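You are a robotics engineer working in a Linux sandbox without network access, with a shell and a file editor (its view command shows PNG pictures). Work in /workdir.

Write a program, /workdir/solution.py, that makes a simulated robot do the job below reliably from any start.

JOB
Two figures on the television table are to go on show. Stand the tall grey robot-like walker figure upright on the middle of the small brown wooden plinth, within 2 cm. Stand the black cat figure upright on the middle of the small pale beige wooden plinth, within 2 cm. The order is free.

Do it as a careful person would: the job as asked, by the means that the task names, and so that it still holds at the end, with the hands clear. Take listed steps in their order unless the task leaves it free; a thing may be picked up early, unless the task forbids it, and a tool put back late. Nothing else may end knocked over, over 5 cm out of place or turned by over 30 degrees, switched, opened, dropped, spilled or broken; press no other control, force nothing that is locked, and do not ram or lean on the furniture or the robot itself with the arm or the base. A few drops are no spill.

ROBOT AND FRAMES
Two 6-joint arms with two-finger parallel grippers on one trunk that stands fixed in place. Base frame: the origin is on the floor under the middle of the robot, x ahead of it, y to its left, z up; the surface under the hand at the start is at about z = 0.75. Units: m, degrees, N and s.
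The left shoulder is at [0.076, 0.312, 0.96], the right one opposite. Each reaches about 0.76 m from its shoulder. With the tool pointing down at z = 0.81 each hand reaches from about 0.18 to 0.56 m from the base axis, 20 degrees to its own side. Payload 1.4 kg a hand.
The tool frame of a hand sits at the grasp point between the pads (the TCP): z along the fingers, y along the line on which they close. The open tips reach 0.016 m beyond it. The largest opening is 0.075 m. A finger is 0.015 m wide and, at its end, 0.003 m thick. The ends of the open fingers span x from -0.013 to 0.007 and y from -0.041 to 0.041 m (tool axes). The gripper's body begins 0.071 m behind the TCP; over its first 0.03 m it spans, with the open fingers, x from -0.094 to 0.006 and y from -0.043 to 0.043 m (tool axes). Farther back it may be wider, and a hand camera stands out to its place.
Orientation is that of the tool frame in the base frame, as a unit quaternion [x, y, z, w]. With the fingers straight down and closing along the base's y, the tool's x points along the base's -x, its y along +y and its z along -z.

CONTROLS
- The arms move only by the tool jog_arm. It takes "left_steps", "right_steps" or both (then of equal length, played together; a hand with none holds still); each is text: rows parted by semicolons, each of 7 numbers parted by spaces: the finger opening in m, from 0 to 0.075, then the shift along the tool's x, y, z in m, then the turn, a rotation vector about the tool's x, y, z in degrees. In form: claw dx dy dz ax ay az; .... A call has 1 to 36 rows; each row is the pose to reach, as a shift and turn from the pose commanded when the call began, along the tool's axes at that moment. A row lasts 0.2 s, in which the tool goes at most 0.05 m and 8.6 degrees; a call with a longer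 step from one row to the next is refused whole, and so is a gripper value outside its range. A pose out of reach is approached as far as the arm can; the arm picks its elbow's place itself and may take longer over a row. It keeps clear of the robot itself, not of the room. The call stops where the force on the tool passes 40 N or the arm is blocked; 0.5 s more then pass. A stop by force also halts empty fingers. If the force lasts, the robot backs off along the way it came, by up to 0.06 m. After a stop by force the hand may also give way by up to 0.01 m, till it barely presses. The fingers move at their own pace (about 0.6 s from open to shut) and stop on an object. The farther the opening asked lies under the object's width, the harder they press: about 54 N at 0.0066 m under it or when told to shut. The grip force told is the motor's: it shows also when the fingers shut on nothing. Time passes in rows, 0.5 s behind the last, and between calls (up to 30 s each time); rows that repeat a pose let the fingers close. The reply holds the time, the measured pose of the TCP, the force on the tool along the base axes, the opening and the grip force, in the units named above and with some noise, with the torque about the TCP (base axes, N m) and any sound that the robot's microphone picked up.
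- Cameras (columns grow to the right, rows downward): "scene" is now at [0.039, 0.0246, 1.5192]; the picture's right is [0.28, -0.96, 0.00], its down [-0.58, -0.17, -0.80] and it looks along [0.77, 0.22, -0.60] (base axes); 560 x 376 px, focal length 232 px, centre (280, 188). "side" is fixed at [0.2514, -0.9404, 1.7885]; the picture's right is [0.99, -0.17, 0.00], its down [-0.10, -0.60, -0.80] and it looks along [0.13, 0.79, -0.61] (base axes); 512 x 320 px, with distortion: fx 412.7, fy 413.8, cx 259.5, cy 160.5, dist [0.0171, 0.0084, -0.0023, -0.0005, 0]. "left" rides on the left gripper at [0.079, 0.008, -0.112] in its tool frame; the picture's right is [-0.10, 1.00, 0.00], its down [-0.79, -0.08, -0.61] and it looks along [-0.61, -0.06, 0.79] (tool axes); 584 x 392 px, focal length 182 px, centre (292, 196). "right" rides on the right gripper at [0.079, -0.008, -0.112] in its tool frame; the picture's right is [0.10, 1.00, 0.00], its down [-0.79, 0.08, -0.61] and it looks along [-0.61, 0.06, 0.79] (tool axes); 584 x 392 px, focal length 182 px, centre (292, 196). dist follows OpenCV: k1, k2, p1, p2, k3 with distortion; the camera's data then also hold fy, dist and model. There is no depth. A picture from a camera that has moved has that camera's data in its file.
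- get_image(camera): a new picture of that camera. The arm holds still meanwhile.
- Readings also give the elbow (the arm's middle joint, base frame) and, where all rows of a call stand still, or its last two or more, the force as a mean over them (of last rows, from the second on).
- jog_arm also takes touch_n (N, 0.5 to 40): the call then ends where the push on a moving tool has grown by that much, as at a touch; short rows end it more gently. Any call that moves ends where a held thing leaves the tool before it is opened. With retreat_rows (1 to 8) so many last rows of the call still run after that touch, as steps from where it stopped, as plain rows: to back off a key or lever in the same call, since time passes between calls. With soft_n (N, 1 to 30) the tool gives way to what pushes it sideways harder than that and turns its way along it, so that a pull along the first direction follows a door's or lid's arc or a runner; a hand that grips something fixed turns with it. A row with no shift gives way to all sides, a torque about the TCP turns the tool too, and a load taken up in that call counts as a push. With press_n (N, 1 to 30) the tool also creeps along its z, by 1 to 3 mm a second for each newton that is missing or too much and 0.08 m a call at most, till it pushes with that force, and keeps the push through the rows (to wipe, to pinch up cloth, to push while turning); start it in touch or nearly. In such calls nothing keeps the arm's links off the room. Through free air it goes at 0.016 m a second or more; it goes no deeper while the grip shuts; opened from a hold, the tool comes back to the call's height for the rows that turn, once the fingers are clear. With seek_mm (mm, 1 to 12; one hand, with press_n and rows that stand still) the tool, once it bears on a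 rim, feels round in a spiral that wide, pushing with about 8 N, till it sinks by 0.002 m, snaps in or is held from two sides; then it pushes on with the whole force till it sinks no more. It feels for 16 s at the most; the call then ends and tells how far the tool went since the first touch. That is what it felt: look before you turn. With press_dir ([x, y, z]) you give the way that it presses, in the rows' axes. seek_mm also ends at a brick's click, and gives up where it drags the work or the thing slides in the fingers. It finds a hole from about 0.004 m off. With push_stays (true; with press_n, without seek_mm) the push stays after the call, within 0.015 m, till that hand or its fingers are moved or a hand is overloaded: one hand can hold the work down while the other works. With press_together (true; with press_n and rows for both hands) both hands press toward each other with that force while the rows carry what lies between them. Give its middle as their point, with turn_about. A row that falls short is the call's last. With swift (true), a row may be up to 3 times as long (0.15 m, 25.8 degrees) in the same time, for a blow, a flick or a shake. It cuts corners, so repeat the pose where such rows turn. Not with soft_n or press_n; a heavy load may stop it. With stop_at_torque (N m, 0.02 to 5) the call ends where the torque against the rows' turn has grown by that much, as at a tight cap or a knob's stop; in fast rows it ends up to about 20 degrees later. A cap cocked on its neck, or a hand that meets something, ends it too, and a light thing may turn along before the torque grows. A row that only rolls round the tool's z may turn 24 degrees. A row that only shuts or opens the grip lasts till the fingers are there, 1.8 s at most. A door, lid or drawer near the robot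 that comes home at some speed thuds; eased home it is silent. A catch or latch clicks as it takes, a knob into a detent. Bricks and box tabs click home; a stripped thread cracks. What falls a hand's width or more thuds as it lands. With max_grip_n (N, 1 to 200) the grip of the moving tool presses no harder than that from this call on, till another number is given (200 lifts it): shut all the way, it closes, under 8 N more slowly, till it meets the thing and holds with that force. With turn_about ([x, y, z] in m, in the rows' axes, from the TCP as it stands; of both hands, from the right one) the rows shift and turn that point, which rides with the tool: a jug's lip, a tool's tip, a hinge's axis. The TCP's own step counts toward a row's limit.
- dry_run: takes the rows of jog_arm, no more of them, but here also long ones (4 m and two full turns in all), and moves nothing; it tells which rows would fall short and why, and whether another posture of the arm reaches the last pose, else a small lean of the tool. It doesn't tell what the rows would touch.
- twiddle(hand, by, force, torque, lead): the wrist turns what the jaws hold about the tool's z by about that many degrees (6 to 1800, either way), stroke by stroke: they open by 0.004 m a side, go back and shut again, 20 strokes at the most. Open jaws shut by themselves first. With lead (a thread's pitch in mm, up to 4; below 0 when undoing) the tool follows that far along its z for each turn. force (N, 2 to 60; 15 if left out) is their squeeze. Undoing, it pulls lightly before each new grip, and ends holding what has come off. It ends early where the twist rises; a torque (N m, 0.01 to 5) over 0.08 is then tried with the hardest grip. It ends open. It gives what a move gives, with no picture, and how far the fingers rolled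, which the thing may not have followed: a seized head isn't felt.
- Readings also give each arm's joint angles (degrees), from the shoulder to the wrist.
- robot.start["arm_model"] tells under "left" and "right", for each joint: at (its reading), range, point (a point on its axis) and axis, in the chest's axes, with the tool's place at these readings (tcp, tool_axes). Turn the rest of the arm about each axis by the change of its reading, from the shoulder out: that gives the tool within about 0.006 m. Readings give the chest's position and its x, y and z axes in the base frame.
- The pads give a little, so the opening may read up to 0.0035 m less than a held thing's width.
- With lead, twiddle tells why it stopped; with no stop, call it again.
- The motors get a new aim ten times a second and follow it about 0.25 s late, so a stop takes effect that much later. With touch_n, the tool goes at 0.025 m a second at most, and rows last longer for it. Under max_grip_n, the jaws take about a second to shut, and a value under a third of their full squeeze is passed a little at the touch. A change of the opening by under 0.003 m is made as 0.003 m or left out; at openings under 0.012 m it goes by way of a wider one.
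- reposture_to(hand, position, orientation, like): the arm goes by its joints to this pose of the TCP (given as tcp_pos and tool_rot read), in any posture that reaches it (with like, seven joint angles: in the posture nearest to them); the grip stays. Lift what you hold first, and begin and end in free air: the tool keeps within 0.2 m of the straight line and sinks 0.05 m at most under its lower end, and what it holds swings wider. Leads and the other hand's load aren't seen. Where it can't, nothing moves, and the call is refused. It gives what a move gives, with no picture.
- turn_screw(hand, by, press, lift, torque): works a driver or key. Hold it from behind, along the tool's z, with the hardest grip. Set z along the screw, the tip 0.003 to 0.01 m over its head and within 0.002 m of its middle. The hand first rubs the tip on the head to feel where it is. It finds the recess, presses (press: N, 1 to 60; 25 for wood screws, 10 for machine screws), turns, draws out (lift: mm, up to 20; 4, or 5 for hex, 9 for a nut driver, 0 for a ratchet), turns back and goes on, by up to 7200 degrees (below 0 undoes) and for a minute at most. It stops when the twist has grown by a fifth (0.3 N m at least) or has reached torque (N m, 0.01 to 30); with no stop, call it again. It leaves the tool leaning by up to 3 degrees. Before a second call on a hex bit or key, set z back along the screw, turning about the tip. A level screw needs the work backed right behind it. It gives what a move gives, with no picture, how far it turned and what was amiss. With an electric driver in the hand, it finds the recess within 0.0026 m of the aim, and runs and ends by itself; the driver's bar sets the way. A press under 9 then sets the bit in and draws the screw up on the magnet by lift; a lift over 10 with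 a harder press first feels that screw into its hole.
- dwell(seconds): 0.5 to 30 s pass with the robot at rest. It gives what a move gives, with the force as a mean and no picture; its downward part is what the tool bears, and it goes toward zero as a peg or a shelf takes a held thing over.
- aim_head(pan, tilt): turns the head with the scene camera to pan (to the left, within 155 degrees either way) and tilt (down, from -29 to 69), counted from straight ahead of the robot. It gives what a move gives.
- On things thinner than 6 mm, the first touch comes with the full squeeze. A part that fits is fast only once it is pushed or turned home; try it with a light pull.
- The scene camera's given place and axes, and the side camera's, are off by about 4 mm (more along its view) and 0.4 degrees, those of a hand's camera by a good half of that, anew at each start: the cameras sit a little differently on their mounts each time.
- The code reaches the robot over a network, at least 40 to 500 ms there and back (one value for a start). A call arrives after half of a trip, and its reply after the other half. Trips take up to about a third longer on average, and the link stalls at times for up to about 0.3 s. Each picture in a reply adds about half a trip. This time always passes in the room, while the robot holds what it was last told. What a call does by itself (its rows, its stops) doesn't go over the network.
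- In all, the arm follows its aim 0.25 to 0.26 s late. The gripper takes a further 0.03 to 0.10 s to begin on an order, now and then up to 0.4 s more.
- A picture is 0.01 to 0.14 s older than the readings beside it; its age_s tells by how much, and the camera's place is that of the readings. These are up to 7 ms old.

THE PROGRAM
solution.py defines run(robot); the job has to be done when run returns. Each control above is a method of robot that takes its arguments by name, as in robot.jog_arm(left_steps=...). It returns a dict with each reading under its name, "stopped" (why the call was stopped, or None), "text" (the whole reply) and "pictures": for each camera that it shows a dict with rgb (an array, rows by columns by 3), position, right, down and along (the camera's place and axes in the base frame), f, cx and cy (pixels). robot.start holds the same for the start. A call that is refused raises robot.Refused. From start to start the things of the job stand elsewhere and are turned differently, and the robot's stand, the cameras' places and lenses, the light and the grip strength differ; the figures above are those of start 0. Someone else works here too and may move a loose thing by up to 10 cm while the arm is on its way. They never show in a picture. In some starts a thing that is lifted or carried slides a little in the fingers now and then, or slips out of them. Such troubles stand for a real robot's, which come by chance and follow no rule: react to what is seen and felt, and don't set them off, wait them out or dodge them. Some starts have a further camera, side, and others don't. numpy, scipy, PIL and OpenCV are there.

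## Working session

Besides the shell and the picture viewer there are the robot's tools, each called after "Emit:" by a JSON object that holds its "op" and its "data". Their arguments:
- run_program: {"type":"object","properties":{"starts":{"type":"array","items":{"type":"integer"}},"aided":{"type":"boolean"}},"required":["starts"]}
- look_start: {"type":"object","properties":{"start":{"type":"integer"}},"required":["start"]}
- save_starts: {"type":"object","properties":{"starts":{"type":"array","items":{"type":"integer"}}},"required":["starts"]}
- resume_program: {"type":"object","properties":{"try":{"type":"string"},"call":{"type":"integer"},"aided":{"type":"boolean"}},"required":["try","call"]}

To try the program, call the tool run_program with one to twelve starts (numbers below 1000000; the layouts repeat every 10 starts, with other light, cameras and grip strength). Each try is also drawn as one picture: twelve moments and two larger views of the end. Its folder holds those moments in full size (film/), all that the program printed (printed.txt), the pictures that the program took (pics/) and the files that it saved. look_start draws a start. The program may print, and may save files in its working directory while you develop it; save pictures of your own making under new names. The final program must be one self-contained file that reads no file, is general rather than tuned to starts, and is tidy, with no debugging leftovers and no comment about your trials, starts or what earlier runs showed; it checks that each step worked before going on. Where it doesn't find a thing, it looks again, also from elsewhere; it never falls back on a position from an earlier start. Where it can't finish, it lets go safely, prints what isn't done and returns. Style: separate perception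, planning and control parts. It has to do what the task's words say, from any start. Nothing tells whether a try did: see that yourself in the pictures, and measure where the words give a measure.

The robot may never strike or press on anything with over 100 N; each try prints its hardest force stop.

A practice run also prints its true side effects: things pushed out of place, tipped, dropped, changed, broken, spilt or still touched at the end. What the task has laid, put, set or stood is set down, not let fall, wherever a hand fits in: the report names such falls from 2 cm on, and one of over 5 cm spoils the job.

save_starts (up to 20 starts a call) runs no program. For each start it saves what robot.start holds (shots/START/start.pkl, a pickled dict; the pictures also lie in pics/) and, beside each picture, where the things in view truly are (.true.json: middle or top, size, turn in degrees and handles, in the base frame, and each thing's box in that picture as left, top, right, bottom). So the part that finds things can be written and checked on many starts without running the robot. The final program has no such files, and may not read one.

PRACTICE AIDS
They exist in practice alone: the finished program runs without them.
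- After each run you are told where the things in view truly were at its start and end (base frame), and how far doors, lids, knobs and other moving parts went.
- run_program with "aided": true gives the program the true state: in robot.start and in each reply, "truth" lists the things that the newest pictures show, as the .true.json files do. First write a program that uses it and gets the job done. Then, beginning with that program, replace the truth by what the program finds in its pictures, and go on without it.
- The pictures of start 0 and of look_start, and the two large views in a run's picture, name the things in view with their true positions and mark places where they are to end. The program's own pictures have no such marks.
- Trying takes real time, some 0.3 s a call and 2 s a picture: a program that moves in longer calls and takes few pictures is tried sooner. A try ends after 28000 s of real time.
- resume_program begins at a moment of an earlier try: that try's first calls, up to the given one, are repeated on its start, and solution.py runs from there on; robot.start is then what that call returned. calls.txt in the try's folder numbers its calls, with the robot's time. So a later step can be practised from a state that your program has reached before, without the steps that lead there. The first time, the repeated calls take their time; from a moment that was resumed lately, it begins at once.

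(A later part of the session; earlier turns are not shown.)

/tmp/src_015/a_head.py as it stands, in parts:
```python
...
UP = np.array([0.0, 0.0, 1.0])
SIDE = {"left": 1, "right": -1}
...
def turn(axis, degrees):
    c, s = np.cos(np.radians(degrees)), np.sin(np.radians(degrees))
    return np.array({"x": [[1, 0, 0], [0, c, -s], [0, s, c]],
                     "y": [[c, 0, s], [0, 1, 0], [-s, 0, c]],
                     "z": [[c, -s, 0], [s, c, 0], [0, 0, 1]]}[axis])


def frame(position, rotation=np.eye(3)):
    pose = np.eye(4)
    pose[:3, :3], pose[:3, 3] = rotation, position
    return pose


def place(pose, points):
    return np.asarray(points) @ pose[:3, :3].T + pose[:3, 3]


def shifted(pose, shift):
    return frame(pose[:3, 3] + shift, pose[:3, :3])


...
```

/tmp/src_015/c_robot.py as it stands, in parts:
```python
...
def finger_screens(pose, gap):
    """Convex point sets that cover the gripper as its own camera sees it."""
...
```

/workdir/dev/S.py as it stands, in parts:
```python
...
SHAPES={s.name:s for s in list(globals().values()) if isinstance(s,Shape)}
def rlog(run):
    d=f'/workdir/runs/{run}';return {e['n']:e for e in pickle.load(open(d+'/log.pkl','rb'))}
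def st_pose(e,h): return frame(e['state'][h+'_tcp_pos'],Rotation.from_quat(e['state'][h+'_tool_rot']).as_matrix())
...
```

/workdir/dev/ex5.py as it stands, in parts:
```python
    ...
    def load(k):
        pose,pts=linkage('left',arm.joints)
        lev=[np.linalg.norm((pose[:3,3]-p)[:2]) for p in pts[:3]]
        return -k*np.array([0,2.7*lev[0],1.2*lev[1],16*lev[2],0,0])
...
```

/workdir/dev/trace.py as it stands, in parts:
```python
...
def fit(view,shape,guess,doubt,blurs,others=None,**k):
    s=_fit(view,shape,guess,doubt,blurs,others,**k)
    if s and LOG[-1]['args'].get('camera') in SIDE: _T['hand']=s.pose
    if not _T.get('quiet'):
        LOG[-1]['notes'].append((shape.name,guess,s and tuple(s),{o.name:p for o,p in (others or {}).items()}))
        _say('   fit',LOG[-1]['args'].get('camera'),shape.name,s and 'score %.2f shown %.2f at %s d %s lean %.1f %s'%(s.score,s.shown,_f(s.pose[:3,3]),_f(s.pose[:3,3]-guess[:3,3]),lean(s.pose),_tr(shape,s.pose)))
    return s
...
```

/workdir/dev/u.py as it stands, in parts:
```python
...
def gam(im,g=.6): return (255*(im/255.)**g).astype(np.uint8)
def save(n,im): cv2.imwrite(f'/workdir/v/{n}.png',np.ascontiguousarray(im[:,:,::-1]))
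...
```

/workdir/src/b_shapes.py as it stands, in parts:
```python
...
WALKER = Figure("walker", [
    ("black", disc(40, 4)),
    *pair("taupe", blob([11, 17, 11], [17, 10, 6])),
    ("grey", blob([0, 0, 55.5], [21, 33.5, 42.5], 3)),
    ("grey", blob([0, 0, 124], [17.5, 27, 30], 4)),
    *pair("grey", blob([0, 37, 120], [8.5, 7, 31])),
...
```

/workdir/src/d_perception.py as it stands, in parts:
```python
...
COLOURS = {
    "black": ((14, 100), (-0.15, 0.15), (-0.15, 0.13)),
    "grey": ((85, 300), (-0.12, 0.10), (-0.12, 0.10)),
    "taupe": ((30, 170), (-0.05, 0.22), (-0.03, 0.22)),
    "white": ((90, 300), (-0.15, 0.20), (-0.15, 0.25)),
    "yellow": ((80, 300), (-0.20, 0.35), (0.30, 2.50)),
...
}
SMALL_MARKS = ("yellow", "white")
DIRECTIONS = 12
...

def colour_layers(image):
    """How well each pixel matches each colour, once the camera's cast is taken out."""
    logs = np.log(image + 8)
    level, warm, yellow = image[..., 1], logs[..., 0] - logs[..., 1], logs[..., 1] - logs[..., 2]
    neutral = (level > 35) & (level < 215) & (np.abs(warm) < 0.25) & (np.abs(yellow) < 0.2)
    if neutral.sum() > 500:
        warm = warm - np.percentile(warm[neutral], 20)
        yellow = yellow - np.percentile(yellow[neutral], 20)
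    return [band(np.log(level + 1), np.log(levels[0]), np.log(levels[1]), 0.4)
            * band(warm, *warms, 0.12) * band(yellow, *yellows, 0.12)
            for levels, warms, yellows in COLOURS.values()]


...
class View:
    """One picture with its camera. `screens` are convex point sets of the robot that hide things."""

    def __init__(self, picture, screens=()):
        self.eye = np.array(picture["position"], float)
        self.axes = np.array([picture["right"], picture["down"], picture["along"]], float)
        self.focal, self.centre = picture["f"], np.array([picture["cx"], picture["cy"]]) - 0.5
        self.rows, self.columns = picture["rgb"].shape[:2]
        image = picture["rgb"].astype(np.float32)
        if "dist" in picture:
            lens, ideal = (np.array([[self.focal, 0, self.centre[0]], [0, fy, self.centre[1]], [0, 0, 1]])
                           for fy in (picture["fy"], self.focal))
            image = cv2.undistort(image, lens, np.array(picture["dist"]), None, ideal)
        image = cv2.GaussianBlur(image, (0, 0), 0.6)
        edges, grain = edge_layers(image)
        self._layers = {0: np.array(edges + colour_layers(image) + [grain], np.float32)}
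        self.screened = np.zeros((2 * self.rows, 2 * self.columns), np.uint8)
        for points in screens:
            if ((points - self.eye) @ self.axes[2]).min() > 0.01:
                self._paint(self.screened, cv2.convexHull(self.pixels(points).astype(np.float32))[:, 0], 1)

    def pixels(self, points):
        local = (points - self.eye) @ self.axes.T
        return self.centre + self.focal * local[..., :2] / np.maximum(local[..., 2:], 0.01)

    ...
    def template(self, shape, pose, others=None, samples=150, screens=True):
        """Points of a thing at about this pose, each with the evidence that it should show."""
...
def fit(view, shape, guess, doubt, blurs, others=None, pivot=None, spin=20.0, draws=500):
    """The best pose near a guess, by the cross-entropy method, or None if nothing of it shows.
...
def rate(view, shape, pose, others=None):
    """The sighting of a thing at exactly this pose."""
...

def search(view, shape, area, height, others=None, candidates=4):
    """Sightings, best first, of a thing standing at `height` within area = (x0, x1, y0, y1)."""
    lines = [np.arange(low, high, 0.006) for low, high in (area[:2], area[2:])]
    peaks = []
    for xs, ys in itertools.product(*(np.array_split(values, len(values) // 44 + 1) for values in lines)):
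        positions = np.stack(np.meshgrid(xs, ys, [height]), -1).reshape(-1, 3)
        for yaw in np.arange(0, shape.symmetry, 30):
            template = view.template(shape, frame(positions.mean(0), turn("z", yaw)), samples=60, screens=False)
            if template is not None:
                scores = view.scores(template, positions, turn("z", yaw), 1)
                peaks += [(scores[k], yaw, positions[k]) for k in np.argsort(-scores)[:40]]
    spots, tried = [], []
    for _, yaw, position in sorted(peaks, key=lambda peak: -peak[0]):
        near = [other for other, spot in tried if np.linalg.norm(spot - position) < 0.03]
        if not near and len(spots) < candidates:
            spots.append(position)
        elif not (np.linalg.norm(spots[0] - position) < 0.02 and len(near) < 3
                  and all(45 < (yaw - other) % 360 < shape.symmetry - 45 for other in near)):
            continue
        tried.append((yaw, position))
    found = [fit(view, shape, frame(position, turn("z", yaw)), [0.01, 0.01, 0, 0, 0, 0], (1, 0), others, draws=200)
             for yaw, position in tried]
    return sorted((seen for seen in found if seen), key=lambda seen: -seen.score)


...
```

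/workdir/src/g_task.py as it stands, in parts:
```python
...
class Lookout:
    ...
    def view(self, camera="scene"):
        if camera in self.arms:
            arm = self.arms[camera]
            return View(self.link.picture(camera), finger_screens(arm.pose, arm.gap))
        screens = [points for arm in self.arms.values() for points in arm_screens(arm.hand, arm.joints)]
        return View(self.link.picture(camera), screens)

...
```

```bash
cd /workdir/dev; cat > hs.py <<'E'
# collect hand pictures with guess + fits -> hand.pkl
from S import *
out=[]
for d in sorted(sum([glob.glob(f'/workdir/runs/{p}*') for p in sys.argv[1:]],[])):
    if not os.path.exists(d+'/log.pkl'): continue
    L=rlog(os.path.basename(d));T=None
    for n,e in L.items():
        if e['control']!='get_image' or e['args']['camera'] not in SIDE:
            if e['reply'].get('truth'): T=e['reply']['truth']
            continue
        if not e['notes']: continue
        c=e['args']['camera'];name,guess=e['notes'][0][:2]
        tt=[t for t in (T or []) if t['name']==name+' figure' and t['size'][2]<.2]
        out.append(dict(run=os.path.basename(d),n=n,hand=c,pic=e['reply']['pictures'][c],pose=st_pose(e,c),gap=e['state'][c+'_finger_gap'],name=name,guess=guess,fits=[x[2] for x in e['notes']],true=tt and tt[0]))
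pickle.dump(out,open('hand.pkl','wb'));print(len(out))
E
python3 hs.py 014 015 016; cat > t1.py <<'E'
from S import *
H=pickle.load(open('hand.pkl','rb'));seen=set();ims=[]
for h in H:
    if h['name']!='walker' or h['run'] in seen: continue
    seen.add(h['run']);v=View(h['pic']);po=h['fits'][0][0]
    rgb=h['pic']['rgb']
    lv=[np.median([rgb[int(y),int(x),1] for x,y in v.pixels(place(po,np.array([[0,dy,z+dz] for dy in(-.006,0,.006) for dz in (-.008,0,.008)])))]) for z in (.055,.124,.17)]
    print(h['run'],h['n'],'score %.2f'%h['fits'][0][1],'levels',lv,'pic med',np.median(rgb[...,1]),np.percentile(rgb[...,1],[90]))
    c=v.pixels(place(po,[[0,0,.1]]))[0].astype(int);x0=int(np.clip(c[0]-80,0,584-160));y0=int(np.clip(c[1]-110,0,392-220))
    im=np.ascontiguousarray(rgb[y0:y0+220,x0:x0+160][::-1,::-1]);cv2.putText(im,h['run'][2:].replace('start',''),(2,12),0,.45,(255,255,0),1);ims.append(im)
while len(ims)%8: ims.append(ims[0]*0)
save('hw',cv2.resize(np.vstack([np.hstack(ims[k:k+8]) for k in range(0,len(ims),8)]),None,fx=1.3,fy=1.3))
E
python3 t1.py
```

```text
611
015_start1 96 score 2.02 levels [np.float64(153.0), np.float64(154.0), np.float64(52.0)] pic med 51.0 [140.]
015_start10 75 score 2.07 levels [np.float64(154.0), np.float64(155.0), np.float64(51.0)] pic med 33.0 [127.]
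015_start12 47 score 1.85 levels [np.float64(168.0), np.float64(165.0), np.float64(68.0)] pic med 37.0 [114.]
015_start13 97 score 2.14 levels [np.float64(94.0), np.float64(168.0), np.float64(63.0)] pic med 36.0 [124.]
015_start14 15 score 1.83 levels [np.float64(95.0), np.float64(133.0), np.float64(51.0)] pic med 29.0 [107.]
015_start15 58 score 1.87 levels [np.float64(27.0), np.float64(165.0), np.float64(67.0)] pic med 50.0 [151.]
015_start16 15 score 1.36 levels [np.float64(54.0), np.float64(38.0), np.float64(61.0)] pic med 46.0 [140.]
015_start17 66 score 2.13 levels [np.float64(156.0), np.float64(157.0), np.float64(64.0)] pic med 42.0 [133.]
015_start18 62 score 2.02 levels [np.float64(20.0), np.float64(150.0), np.float64(62.0)] pic med 51.0 [155.]
015_start19 15 score 2.13 levels [np.float64(148.0), np.float64(166.0), np.float64(70.0)] pic med 42.0 [145.]
016_start1 62 score 1.94 levels [np.float64(171.0), np.float64(175.0), np.float64(69.0)] pic med 59.0 [157.]
016_start12 61 score 1.89 levels [np.float64(147.0), np.float64(139.0), np.float64(55.0)] pic med 35.0 [106.]
016_start13 65 score 2.03 levels [np.float64(172.0), np.float64(166.0), np.float64(66.0)] pic med 42.0 [141.]
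016_start20 66 score 2.02 levels [np.float64(116.0), np.float64(147.0), np.float64(60.0)] pic med 35.0 [136.]
016_start21 65 score 1.97 levels [np.float64(145.0), np.float64(145.0), np.float64(55.0)] pic med 42.0 [126.]
016_start22 68 score 1.98 levels [np.float64(139.0), np.float64(134.0), np.float64(52.0)] pic med 37.0 [127.]
016_start23 72 score 1.51 levels [np.float64(93.0), np.float64(134.0), np.float64(60.0)] pic med 30.0 [114.]
016_start24 15 score 1.93 levels [np.float64(131.0), np.float64(172.0), np.float64(63.0)] pic med 41.0 [146.]
016_start25 56 score 2.10 levels [np.float64(17.0), np.float64(140.0), np.float64(61.0)] pic med 42.0 [130.]
016_start26 15 score 1.53 levels [np.float64(31.0), np.float64(99.0), np.float64(49.0)] pic med 42.0 [125.]
016_start27 53 score 2.03 levels [np.float64(146.0), np.float64(143.0), np.float64(50.0)] pic med 40.0 [133.]
016_start28 62 score 1.91 levels [np.float64(49.0), np.float64(173.0), np.float64(73.0)] pic med 58.0 [165.]
```

View /workdir/v/hw.png

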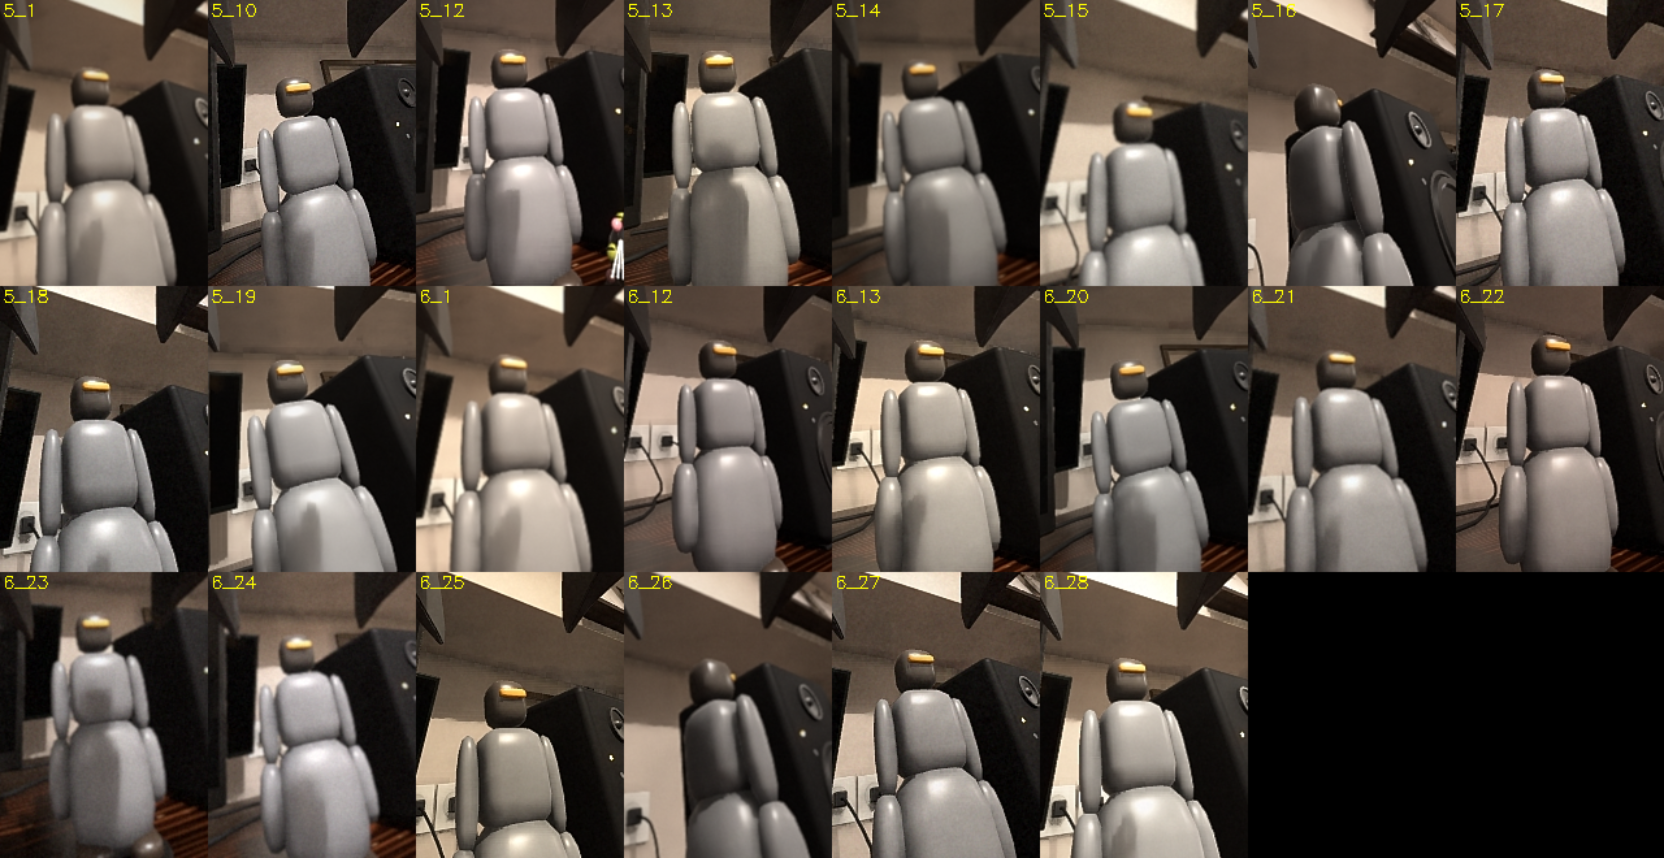

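```bash
cd /workdir/dev; cat > t1.py <<'E'
from S import *
H=pickle.load(open('hand.pkl','rb'))
for h in H:
    if h['name']=='walker' and h['run'] in('016_start26','015_start16') and h['n']<135:
        t=h['true'];print(h['run'][4:],h['n'],'gap %.0f'%(h['gap']*1000),'tcp',(h['pose'][:3,3]*1000).round(),'true',t and (t['centre'],t['tilt']),[('%.2f'%f[1],(1000*(place(f[0],[0,0,.17])-place(h['guess'],[0,0,.17]))).round().astype(int).tolist()) for f in h['fits'] if f])
E
python3 t1.py
```

```text
start16 15 gap 75 tcp [ 629.   58. 1125.] true ([0.702, 0.008, 1.049], 0) [('1.36', [-11, -4, -5])]
start16 19 gap 75 tcp [ 663.   24. 1121.] true ([0.702, 0.008, 1.049], 0) [('1.03', [-5, 15, 2])]
start16 21 gap 75 tcp [ 702.    7. 1120.] true ([0.702, 0.008, 1.049], 0) [('1.16', [2, -2, -1])]
start16 23 gap 38 tcp [ 702.    6. 1122.] true ([0.703, 0.008, 1.049], 0) [('1.26', [1, 4, 0])]
start16 27 gap 38 tcp [ 690.   14. 1145.] true ([0.689, 0.013, 1.069], 1) [('1.42', [2, 1, 0])]
start16 30 gap 38 tcp [ 642.   45. 1153.] true ([0.643, 0.044, 1.078], 0) [('1.31', [2, 0, -2])]
start16 34 gap 38 tcp [ 597.   94. 1148.] true ([0.597, 0.086, 1.074], 6) [('1.23', [0, 0, 1])]
start16 37 gap 38 tcp [ 548.  125. 1154.] true ([0.548, 0.116, 1.081], 6) [('1.22', [1, 0, 1])]
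start16 40 gap 38 tcp [ 505.  155. 1155.] true ([0.505, 0.146, 1.083], 6) [('1.58', [0, 0, 1])]
start16 43 gap 38 tcp [ 460.  188. 1163.] true ([0.46, 0.179, 1.092], 6) [('1.52', [1, 0, -1])]
start16 46 gap 38 tcp [ 413.  215. 1161.] true ([0.414, 0.207, 1.09], 6) [('1.56', [0, 0, 0])]
start16 53 gap 38 tcp [ 413.  214. 1143.] true ([0.415, 0.207, 1.074], 6) [('1.60', [1, 0, 1])]
start26 15 gap 75 tcp [ 627.   68. 1124.] true ([0.702, 0.008, 1.049], 0) [('1.53', [-9, 1, -1])]
start26 20 gap 75 tcp [ 662.   35. 1125.] true ([0.702, 0.008, 1.049], 0) [('0.77', [-1, 2, 0]), ('0.90', [2, -55, 2]), ('1.18', [10, -49, -56])]
start26 40 gap 75 tcp [ 637.   83. 1124.] true ([0.698, 0.005, 1.049], 0) [('1.46', [-7, 0, -2])]
start26 43 gap 75 tcp [ 666.   41. 1121.] true ([0.698, 0.005, 1.049], 0) [('1.15', [-1, -2, 4])]
start26 48 gap 75 tcp [ 702.   -3. 1127.] true ([0.698, 0.005, 1.049], 0) [('0.81', [-1, 0, -1]), ('0.94', [-1, 1, 0]), ('1.21', [-4, -4, -59])]
start26 54 gap 75 tcp [ 697.   -5. 1081.] true ([0.698, 0.005, 1.049], 0) [('0.47', [-1, 1, 3]), ('0.52', [0, 1, 2]), ('0.83', [17, -40, 10])]
start26 72 gap 75 tcp [ 611.   50. 1125.] true ([0.695, 0.005, 1.049], 0) [('0.97', [17, 20, 15])]
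start26 80 gap 75 tcp [ 679.   47. 1137.] true ([0.695, 0.005, 1.049], 0) [('1.02', [3, 16, -10])]
start26 84 gap 75 tcp [ 731.   38. 1132.] true ([0.726, 0.0, 1.056], 18) [('0.66', [13, 6, -4]), ('1.46', [51, 1, -23])]
start26 99 gap 75 tcp [ 623.   70. 1125.] true ([0.699, 0.008, 1.049], 0) [('1.52', [-6, -2, 0])]
start26 103 gap 75 tcp [ 664.   35. 1126.] true ([0.699, 0.008, 1.049], 0) [('0.84', [-3, 8, -4]), ('0.57', [-10, -38, -34]), ('0.68', [-6, -44, -59])]
start26 117 gap 75 tcp [ 613.   51. 1124.] true ([0.699, 0.008, 1.049], 0) [('1.15', [21, 16, 10])]
start26 121 gap 75 tcp [ 684.   44. 1135.] true ([0.699, 0.008, 1.049], 0) [('0.82', [-1, 12, 9]), ('1.42', [41, 10, 3])]
```

```bash
cd /workdir/dev; cat > hv.py <<'E'
from S import *
H={(h['run'],h['n']):h for h in pickle.load(open('/workdir/dev/hand.pkl','rb'))}
def hview(h): return View(h['pic'],finger_screens(h['pose'],h['gap']))
def hcrop(h,poses,lab='',K=1.2,w=260,ht=300):
    v=hview(h);sh=SHAPES[h['name']];im=cv2.resize(gam(h['pic']['rgb'],.6),None,fx=2,fy=2,interpolation=cv2.INTER_CUBIC)
    for po,col in zip(poses,((0,255,0),(255,0,0),(0,128,255))):
        t=v.template(sh,po,samples=1500)
        if t is not None:
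            for u in ((v.pixels(place(po,t.points[t.layers<12]))+.5)*2).astype(int): cv2.circle(im,tuple(int(x) for x in u),1,col,-1)
    x0=292-w//2+ (0);im=im[0:2*ht,2*x0:2*(x0+w)][::-1,::-1]
    im=np.ascontiguousarray(cv2.resize(im,None,fx=K/2,fy=K/2,interpolation=cv2.INTER_AREA));cv2.putText(im,'%s %d %s'%(h['run'][2:].replace('start',''),h['n'],lab),(2,14),0,.5,(255,255,0),1);return im
def sheet(name,ims,c=5):
    ims=list(ims)
    while len(ims)%c: ims.append(ims[0]*0)
    save(name,np.vstack([np.hstack(ims[k:k+c]) for k in range(0,len(ims),c)]))
E
cat > t1.py <<'E'
from hv import *
ks=[('016_start26',n) for n in (15,20,43,48,72,103,117)]+[('015_start16',n) for n in (19,21,27)]
sheet('h6',[hcrop(H[k],[H[k]['fits'][0][0]]) for k in ks])
E
python3 t1.py
```

```text
(no output)
```

View /workdir/v/h6.png

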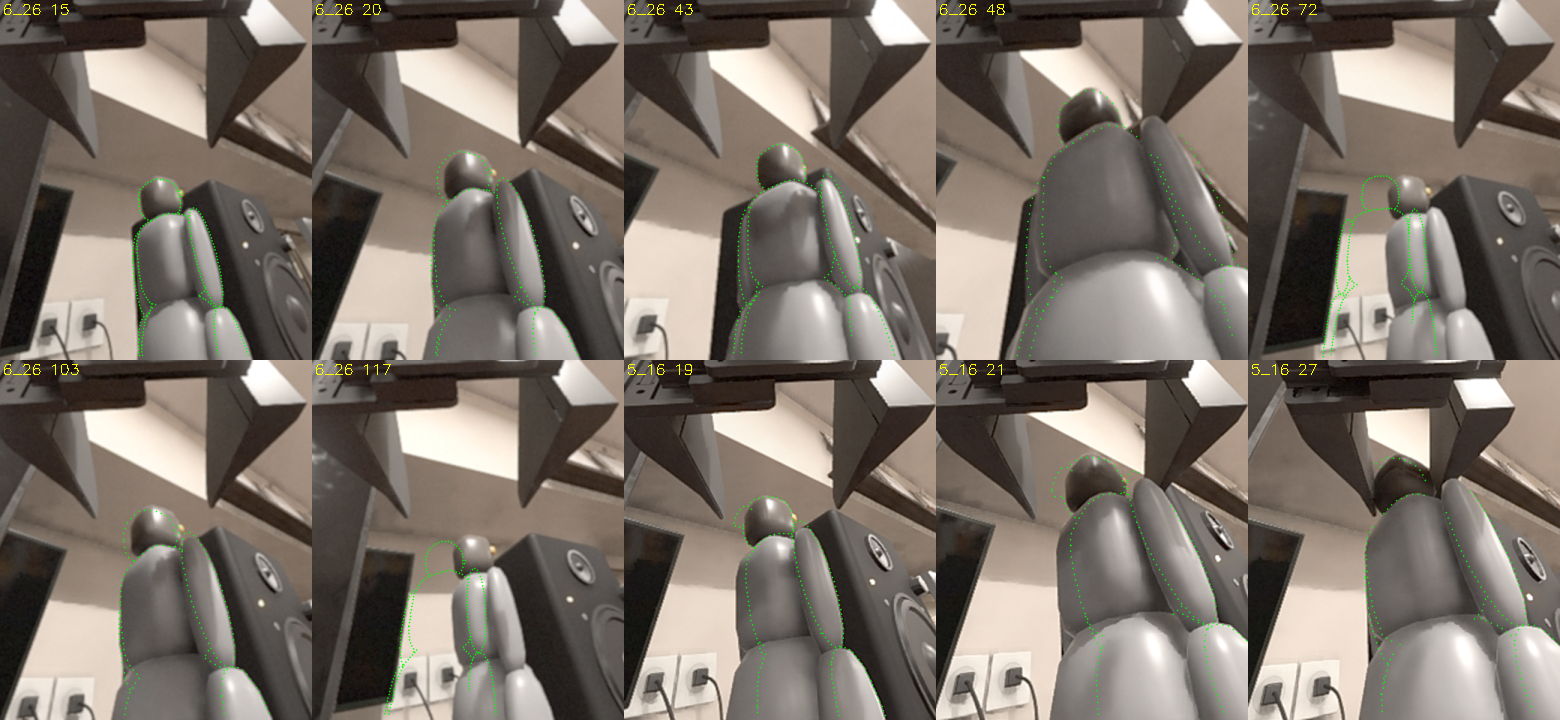

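```bash
cd /workdir/dev; cat > t1.py <<'E'
from hv import *
import S
COLOURS['grey']=((32,300),(-0.12,0.08),(-0.12,0.08))
ks=[('016_start26',n) for n in (15,20,43,48,72,103,117)]+[('015_start16',n) for n in (19,21,27)]
rng=np.random.default_rng(0);ims=[]
for k in ks:
    h=H[k];v=hview(h);R=[]
    for j in range(10):
        g=shifted(h['guess'],rng.normal(0,.007,3)*(j>1))@frame([0,0,0],turn('z',180*(j%2)))
        s=fit(v,WALKER,g,np.repeat([.007,3],3),(4,2,1,0),pivot=h['pose'][:3,3],spin=8)
        if s:R.append((s.score,j%2,s.pose))
    R.sort(key=lambda r:-r[0]);b=R[0][2]
    print(k,' '.join('%.2f/%d/%.0f'%(r[0],r[1],1000*np.linalg.norm(place(r[2],[0,0,.17])-place(b,[0,0,.17]))) for r in R))
    ims.append(hcrop(h,[b]))
sheet('h6',ims)
E
time python3 t1.py
```

```text
('016_start26', 15) 1.89/0/0 1.88/0/0 1.88/0/4 1.88/0/1 1.87/0/0 1.74/1/4 1.69/1/1 1.67/1/2 1.66/1/2 1.65/1/2
('016_start26', 20) 1.65/0/0 1.61/0/2 1.60/1/2 1.57/0/5 1.52/0/7 1.52/1/10 1.50/1/10 1.49/1/4 1.47/1/7 1.47/0/4
('016_start26', 43) 1.63/0/0 1.60/0/5 1.58/0/2 1.55/0/3 1.55/0/1 1.54/1/2 1.54/1/5 1.54/1/1 1.51/1/1 1.39/1/1
('016_start26', 48) 1.74/0/0 1.71/1/4 1.69/0/2 1.66/0/3 1.66/0/4 1.65/1/4 1.62/0/3 1.59/1/8 1.56/1/7 1.47/1/6
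('016_start26', 72) 1.98/0/0 1.98/0/2 1.96/0/0 1.96/0/2 1.95/0/2 1.94/1/2 1.89/1/3 1.88/1/2 1.85/1/2 1.83/1/2
('016_start26', 103) 1.73/0/0 1.70/0/2 1.69/0/3 1.68/0/3 1.60/1/1 1.55/0/8 1.54/1/10 1.52/1/12 1.46/1/8 1.45/1/10
('016_start26', 117) 1.96/1/0 1.95/0/5 1.93/1/1 1.93/1/10 1.92/0/5 1.91/1/0 1.90/1/4 1.90/0/6 1.88/0/6 1.30/0/40
('015_start16', 19) 1.91/1/0 1.88/1/2 1.87/0/3 1.84/0/4 1.81/0/4 1.73/0/8 1.68/1/9 1.41/1/45 1.29/0/20 1.13/1/40
('015_start16', 21) 1.74/1/0 1.72/1/0 1.66/1/2 1.56/1/6 1.52/1/3 1.52/0/2 1.51/0/3 1.51/0/3 1.44/0/4 1.43/0/4
('015_start16', 27) 1.84/1/0 1.83/0/1 1.79/1/0 1.78/0/0 1.78/0/1 1.78/1/0 1.78/0/1 1.78/1/0 1.77/1/1 1.76/0/0
real	0m7.443s
user	0m7.094s
sys	0m0.344s
```

View /workdir/v/h6.png

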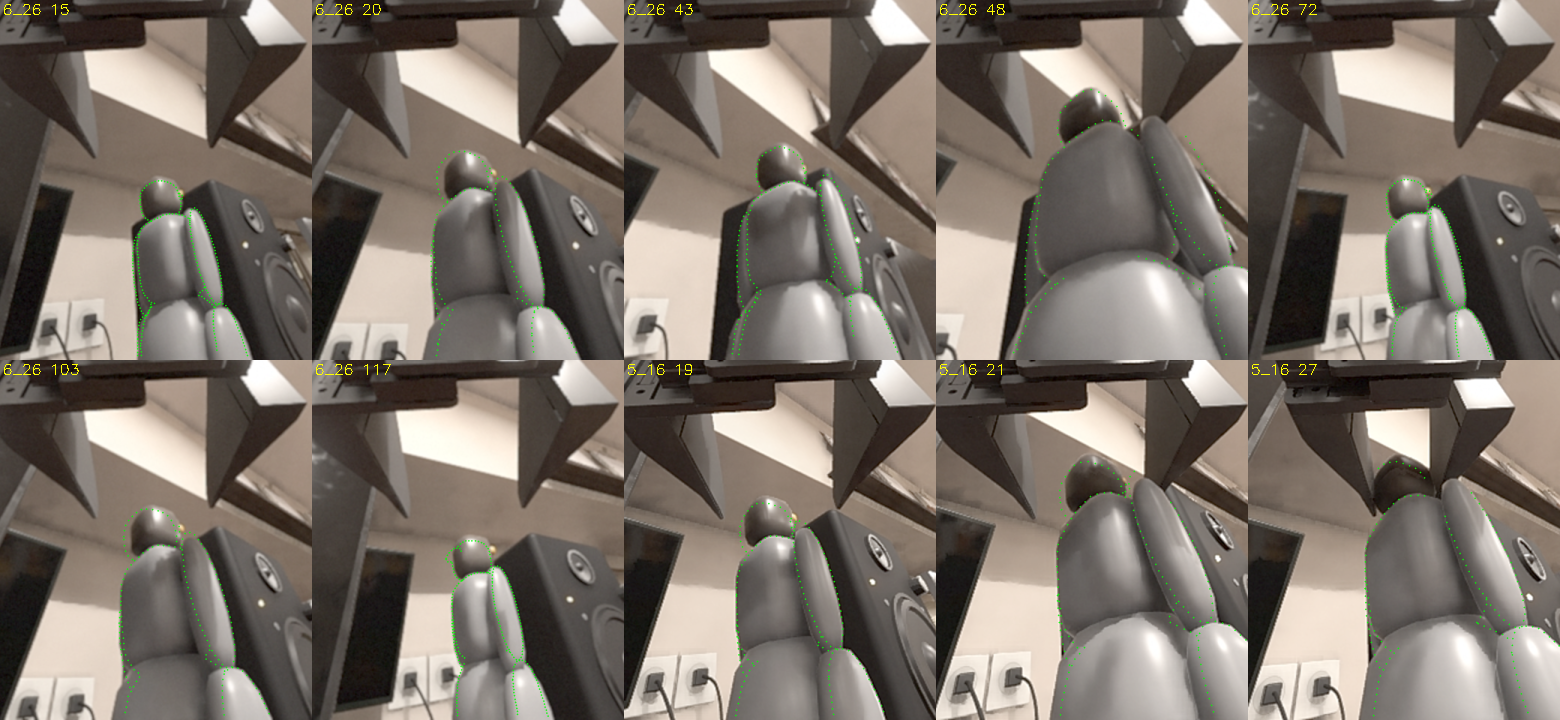

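```bash
cd /workdir; cp -r src dev/old/src_016; python3 - <<'E'
import re
p='src/d_perception.py';s=open(p).read()
s=s.replace('''SMALL_MARKS = ("yellow", "white")''','''SHADED_COLOURS = {**COLOURS, "grey": ((32, 300), (-0.12, 0.08), (-0.12, 0.08))}  # as seen from low down
SMALL_MARKS = ("yellow", "white")''')
s=s.replace('def colour_layers(image):','def colour_layers(image, colours):').replace('for levels, warms, yellows in COLOURS.values()]','for levels, warms, yellows in colours.values()]')
s=s.replace('def __init__(self, picture, screens=()):','def __init__(self, picture, screens=(), colours=COLOURS):').replace('colour_layers(image) + [grain]','colour_layers(image, colours) + [grain]')
s=s.replace('''def search(view, shape''','''def find_close_up(view, figure, guess, pivot, shift, swing):
    """The pose of a figure in a hand's picture, or None. The farther from the guess, the better it has to fit."""
    head = [0, 0, 0.8 * figure.height]

    def merit(seen):
        return seen.score - 8 * np.linalg.norm(place(seen.pose, head) - place(guess, head)) if seen else -np.inf

    def best_from(starts):
        return max((fit(view, figure, start, np.repeat([shift, swing], 3), (4, 2, 1, 0), pivot=pivot, spin=8)
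                    for start in starts), key=merit)

    across = (0.008 + shift) * view.axes[0]
    first = best_from(shifted(guess, offset) for offset in (0, across, -across, 0.015 * UP, -0.015 * UP))
    second = first and best_from([first.pose, first.pose @ frame([0, 0, 0], turn("z", 180))])
    seen = max(first, second, key=merit)
    return seen.pose if merit(seen) > 0.8 * figure.least_score else None


def search(view, shape''')
open(p,'w').write(s)
E
cd dev; sed -i "s/def hview(h): return View(h\['pic'\],finger_screens(h\['pose'\],h\['gap'\]))/def hview(h): return View(h['pic'],finger_screens(h['pose'],h['gap']),SHADED_COLOURS)/" hv.py
cat > ev3.py <<'E'
from hv import *
from multiprocessing import Pool
def job(k):
    h=H[k];v=hview(h);sh=SHAPES[h['name']]
    d=np.linalg.norm(place(h['guess'],[0,0,.8*sh.height])[:2]-h['pose'][:2,3])
    shift,swing=(0.003,2) if h['gap']<.07 else (.01,4) if d>.085 else (.005,2) if d>.03 else (.004,1.5)
    p=find_close_up(v,sh,h['guess'],h['pose'][:3,3],shift,swing)
    return k,p,p is not None and rate(v,sh,p).score,shift
if __name__=='__main__':
    R=Pool(2).map(job,list(H));pickle.dump(R,open('ev3.pkl','wb'))
E
time python3 ev3.py; cat > ev3b.py <<'E'
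from hv import *
R=pickle.load(open('ev3.pkl','rb'));D={}
for k,p,sc,shift in R:
    h=H[k];sh=SHAPES[h['name']];hd=[0,0,.8*sh.height]
    if p is None: print(k,h['name'],'NONE',['%.2f'%f[1] for f in h['fits'] if f]);continue
    old=h['fits'][-1][0];d=np.linalg.norm(place(p,hd)-place(old,hd))*1000;g=np.linalg.norm(place(p,hd)-place(h['guess'],hd))*1000
    flip=p[:3,0]@h['guess'][:3,0]<0
    D.setdefault((h['name'],shift),[]).append((sc,d,g,flip))
    if k[0]!='016_start26' and (d>7 or (flip and h['name']=='cat')): print(k,h['name'],shift,'score %.2f old %.2f diff %.0f fromguess %.0f'%(sc,h['fits'][-1][1],d,g),'flip'*int(flip))
for k,v in sorted(D.items()):
    v=np.array(v,float);print(k,len(v),'score',np.percentile(v[:,0],[0,5,50]).round(2),'diff',np.percentile(v[:,1],[50,95,100]).round(1),'guess',np.percentile(v[:,2],[50,95,100]).round(1),'flips',v[:,3].sum())
E
python3 ev3b.py
```

```text
('015_start10', 15) cat 0.01 score 1.37 old 1.31 diff 10 fromguess 19 
('015_start12', 47) walker 0.01 score 2.02 old 1.85 diff 7 fromguess 24 
('015_start17', 86) walker 0.003 score 2.03 old 1.71 diff 8 fromguess 4 
('015_start17', 89) walker 0.003 score 1.74 old 1.48 diff 8 fromguess 5 
('015_start18', 68) walker 0.004 score 1.99 old 1.42 diff 8 fromguess 12 
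('015_start18', 103) walker 0.003 score 1.97 old 1.41 diff 8 fromguess 12 
('016_start1', 229) walker 0.01 score 2.06 old 1.96 diff 8 fromguess 21 flip
('016_start1', 247) walker 0.01 score 2.08 old 1.98 diff 7 fromguess 21 flip
('016_start1', 444) walker 0.01 score 2.03 old 1.94 diff 9 fromguess 20 flip
('016_start12', 61) walker 0.01 score 2.11 old 1.89 diff 10 fromguess 21 
('016_start21', 95) walker 0.003 score 1.81 old 1.47 diff 9 fromguess 8 
('016_start22', 37) cat 0.003 score 1.43 old 1.26 diff 10 fromguess 10 
('016_start22', 125) walker 0.01 score 1.77 old 1.78 diff 11 fromguess 13 
('016_start22', 129) walker 0.005 score 1.88 old 1.62 diff 29 fromguess 23 flip
('016_start22', 137) walker 0.004 score 1.51 old 1.32 diff 9 fromguess 5 
('016_start22', 142) walker 0.004 score 1.71 old 1.37 diff 16 fromguess 19 
('016_start22', 145) walker 0.003 score 1.70 old 1.30 diff 21 fromguess 13 flip
('016_start22', 148) walker 0.003 score 1.74 old 1.53 diff 12 fromguess 7 
('016_start22', 157) walker 0.003 score 1.95 old 1.68 diff 26 fromguess 27 
('016_start22', 160) walker 0.003 score 2.02 old 1.64 diff 28 fromguess 27 flip
('016_start22', 168) walker 0.003 score 2.19 old 1.85 diff 21 fromguess 22 
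('016_start26', 80) walker NONE ['1.02']
('016_start26', 84) walker NONE ['0.66', '1.46']
('016_start27', 58) walker 0.005 score 1.86 old 1.51 diff 10 fromguess 5 
('016_start27', 60) walker 0.004 score 1.93 old 1.34 diff 8 fromguess 9 
('016_start28', 26) cat 0.003 score 1.81 old 1.25 diff 10 fromguess 24 
('cat', 0.003) 130 score [1.19 1.32 1.55] diff [ 0.8  5.7 10.2] guess [ 2.1  7.1 23.9] flips 0.0
('cat', 0.004) 42 score [1.27 1.29 1.55] diff [0.5 3.4 4.2] guess [ 3.3  6.8 12.8] flips 0.0
('cat', 0.005) 26 score [1.08 1.2  1.39] diff [0.5 2.8 3.7] guess [ 3.   6.9 10.7] flips 0.0
('cat', 0.01) 26 score [1.18 1.2  1.38] diff [ 0.5  4.9 10.4] guess [12.5 25.1 26.8] flips 0.0
('walker', 0.003) 210 score [1.61 1.76 2.04] diff [ 2.4  6.6 28.1] guess [ 3.3  8.7 27.5] flips 82.0
('walker', 0.004) 56 score [1.24 1.39 1.99] diff [ 2.6 52.4 58.5] guess [ 3.9 10.1 19.4] flips 20.0
('walker', 0.005) 59 score [1.35 1.62 2.  ] diff [ 3.2 72.9 80.9] guess [ 4.4 16.4 35.1] flips 27.0
('walker', 0.01) 60 score [1.72 1.75 2.06] diff [ 2.5 12.3 39. ] guess [20.  22.9 29.7] flips 36.0
real	3m9.538s
user	6m8.663s
sys	0m4.942s
```

```bash
cd /workdir/dev; cat > t1.py <<'E'
from hv import *
R={r[0]:r for r in pickle.load(open('ev3.pkl','rb'))}
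ks=[('016_start22',n) for n in (125,129,137,142,145,157,168)]+[('016_start27',58),('015_start18',68),('016_start28',26)]
sheet('h6',[hcrop(H[k],[R[k][1],H[k]['fits'][-1][0]]) for k in ks])
E
python3 t1.py; sed -n '/#119/,/#172/p' ../runs/016_start22/trace.txt | grep -v "search\|fit scene [bc]" | cut -c1-150 | head -60
```

```text
#119 t133 PLAN walker left cost 1.0 pitch 12 az -47
#119 t133 Transfer.take
#121 t139    fit scene walker score 2.11 shown 0.90 at [639 56 955] d [1 0 0] lean 0.0 err [0 -3 0] tilt 0
#123 t141   go (2 calls) left at [566 135 1124] off [-0 3 2] 0.5deg J3 90 lag [3 7 5 -9 2 7] F [4 0 3]
#124 t141    fit scene walker score 2.12 shown 0.89 at [639 56 955] d [-0 -0 0] lean 0.0 err [0 -3 0] tilt 0
#125 t141    fit left walker score 1.78 shown 0.84 at [647 38 970] d [7 -18 15] lean 2.9 err [8 -21 15] tilt 0
#127 t144   go (2 calls) left at [610 82 1136] off [1 -0 -1] 0.5deg J3 74 lag [3 8 -11 9 4 1] F [-8 2 -4]
#128 t144    fit scene walker score 2.14 shown 0.59 at [639 57 955] d [-1 1 0] lean 0.0 err [-0 -2 0] tilt 0
#129 t144    fit left walker score 1.62 shown 0.35 at [648 26 961] d [1 -12 -8] lean 4.7 err [9 -33 6] tilt 0
#131 t147   go (2 calls) left at [640 30 1129] off [-1 -1 0] 0.3deg J3 63 lag [2 9 -11 9 2 1] F [-7 3 -4]
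#132 t147    fit left walker score 1.58 shown 0.17 at [642 34 968] d [-6 8 7] lean 3.5 err [3 -25 13] tilt 0
#136 t151   go (4 calls) left at [638 38 1136] off [1 1 -0] 0.3deg J3 63 lag [-1 5 -4 -0 4 -1] F [4 -1 2]
#137 t151    fit left walker score 1.32 shown 0.18 at [649 41 968] d [7 7 -0] lean 7.5 err [10 -18 13] tilt 0
#141 t154   go (4 calls) left at [630 38 1135] off [-1 1 1] 0.5deg J3 66 lag [0 8 -4 3 0 1] F [-1 1 1]
#142 t154    fit left walker score 1.37 shown 0.16 at [641 41 963] d [-8 -0 -5] lean 2.8 err [2 -18 8] tilt 0
#143 t156   go (1 calls) left at [638 40 1130] off [-0 -1 -0] 0.1deg J3 64 lag [-2 8 -11 5 -3 -3] F [-9 1 -4]
#144 t157   set_fingers (1 calls) gap 0.0362 at [638 41 1132]
#145 t157    fit left walker score 1.30 shown 0.16 at [641 43 965] d [-0 2 2] lean 4.0 err [5 -14 9] tilt 2
#145 t157 Transfer.lift
#147 t160   go (1 calls) left at [626 46 1154] off [2 -2 -4] 0.2deg J3 63 lag [-3 -22 -8 -33 -6 1] F [10 -4 0]
#148 t160    fit left walker score 1.53 shown 0.17 at [632 43 985] d [3 -5 -2] lean 3.6 err [8 -18 9] tilt 2
#149 t160    fit scene walker score 2.28 shown 0.57 at [626 60 975] d [-4 4 0] lean 1.5 err [2 -1 -1] tilt 2
#149 t160   look (2 calls) head in hand [-3 -8 6] gap 36.2 foot [626 60 975] lean 0.5 err [2 -1 -1] tilt 2
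#149 t160 Transfer.carry
#150 t162   go (1 calls) left at [616 77 1158] off [-0 1 -2] 0.6deg J3 71 lag [-2 -21 -2 -45 -0 -0] F [12 -4 2]
#151 t162    fit left walker score 1.47 shown 0.14 at [615 83 989] d [-7 8 -0] lean 6.3 err [2 -8 9] tilt 2
#152 t162    fit scene walker score 2.15 shown 0.59 at [618 93 979] d [3 1 0] lean 1.9 err [5 2 -1] tilt 2
#152 t162   look (2 calls) head in hand [-2 -9 8] gap 36.2 foot [618 93 979] lean 0.6 err [5 2 -1] tilt 2
#153 t163   go (1 calls) left at [607 106 1160] off [1 1 0] 0.1deg J3 78 lag [-1 -24 2 -47 0 1] F [9 -2 1]
#154 t163    fit left walker score 1.59 shown 0.15 at [605 107 993] d [-10 2 2] lean 4.3 err [4 -12 10] tilt 1
#155 t163    fit scene walker score 2.20 shown 0.62 at [607 119 981] d [-3 -3 0] lean 1.8 err [6 -0 -2] tilt 1
#155 t163   look (2 calls) head in hand [-4 -11 5] gap 35.8 foot [607 119 981] lean 0.1 err [6 -0 -2] tilt 1
#156 t165   go (1 calls) left at [554 132 1160] off [-2 0 1] 0.8deg J3 97 lag [5 -16 -10 -35 7 1] F [6 -1 1]
#157 t165    fit left walker score 1.68 shown 0.16 at [556 127 993] d [-8 -3 1] lean 2.6 err [8 -18 10] tilt 1
#158 t165    fit scene walker score 2.15 shown 0.56 at [555 145 981] d [0 3 0] lean 1.3 err [7 0 -2] tilt 1
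#158 t165   look (2 calls) head in hand [-4 -11 4] gap 35.8 foot [555 145 981] lean 0.8 err [7 0 -2] tilt 1
#159 t167   go (1 calls) left at [504 151 1178] off [-1 -1 4] 0.6deg J3 105 lag [3 -13 -5 -32 6 5] F [4 -1 -2]
#160 t167    fit left walker score 1.64 shown 0.17 at [507 148 1010] d [-7 -4 1] lean 3.4 err [10 -16 9] tilt 2
#161 t167    fit scene walker score 2.22 shown 0.55 at [505 166 999] d [2 -0 0] lean 4.3 err [8 2 -2] tilt 2
#161 t167   look (2 calls) head in hand [-4 -11 6] gap 35.8 foot [505 166 999] lean 0.5 err [8 2 -2] tilt 2
#162 t170   go (1 calls) left at [428 187 1175] off [1 0 1] 0.1deg J3 118 lag [5 -13 -1 -36 8 4] F [3 -0 1]
#163 t170    fit left walker score 1.65 shown 0.16 at [430 184 1008] d [-5 -5 2] lean 3.1 err [11 -13 10] tilt 2
#164 t170    fit scene walker score 1.96 shown 0.41 at [420 199 998] d [2 1 0] lean 3.2 err [1 2 0] tilt 2
#164 t170   look (2 calls) head in hand [-3 -10 -3] gap 35.8 foot [420 199 998] lean 2.1 err [1 2 0] tilt 2
#164 t170 Transfer.set_down
#167 t173   go (3 calls) left at [433 190 1164] off [0 -0 -2] 0.3deg J3 120 lag [-1 -3 -19 -34 -0 -1] F [-2 -1 -6]
#168 t173    fit left walker score 1.85 shown 0.16 at [435 186 997] d [1 -1 0] lean 2.9 err [13 -12 10] tilt 2
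#169 t173    fit scene walker score 2.11 shown 0.39 at [423 199 987] d [-1 -3 0] lean 1.4 err [1 1 0] tilt 2
#169 t173   look (2 calls) head in hand [-4 -10 -3] gap 35.8 foot [423 199 987] lean 1.9 err [1 1 0] tilt 2
#177 t180   lower (8 calls) [4 28] -> True at [432 188 1154]
#179 t181    fit left walker score 1.81 shown 0.16 at [437 183 984] d [0 -1 -2] lean 2.1 err [12 -14 6] tilt 2
#180 t181    fit scene walker score 2.25 shown 0.39 at [427 200 977] d [2 3 0] lean 3.6 err [2 3 -1] tilt 2
#180 t181   look (2 calls) head in hand [-2 -10 2] gap 35.8 foot [427 200 977] lean 2.1 err [2 3 -1] tilt 2
#180 t181 Transfer.let_go
#181 t183   set_fingers (1 calls) gap 0.0749 at [436 187 1151]
#183 t185   go (2 calls) left at [361 208 1177] off [2 0 -4] 0.5deg J3 122 lag [5 -6 -1 4 8 2] F [1 1 -1]
#185 t187   go (2 calls) left at [330 215 1249] off [1 -1 -1] 0.3deg J3 103 lag [-4 1 -7 6 -4 0] F [1 0 -4]
#187 t191   park (2 calls) left
#189 t192 PLAN None
```

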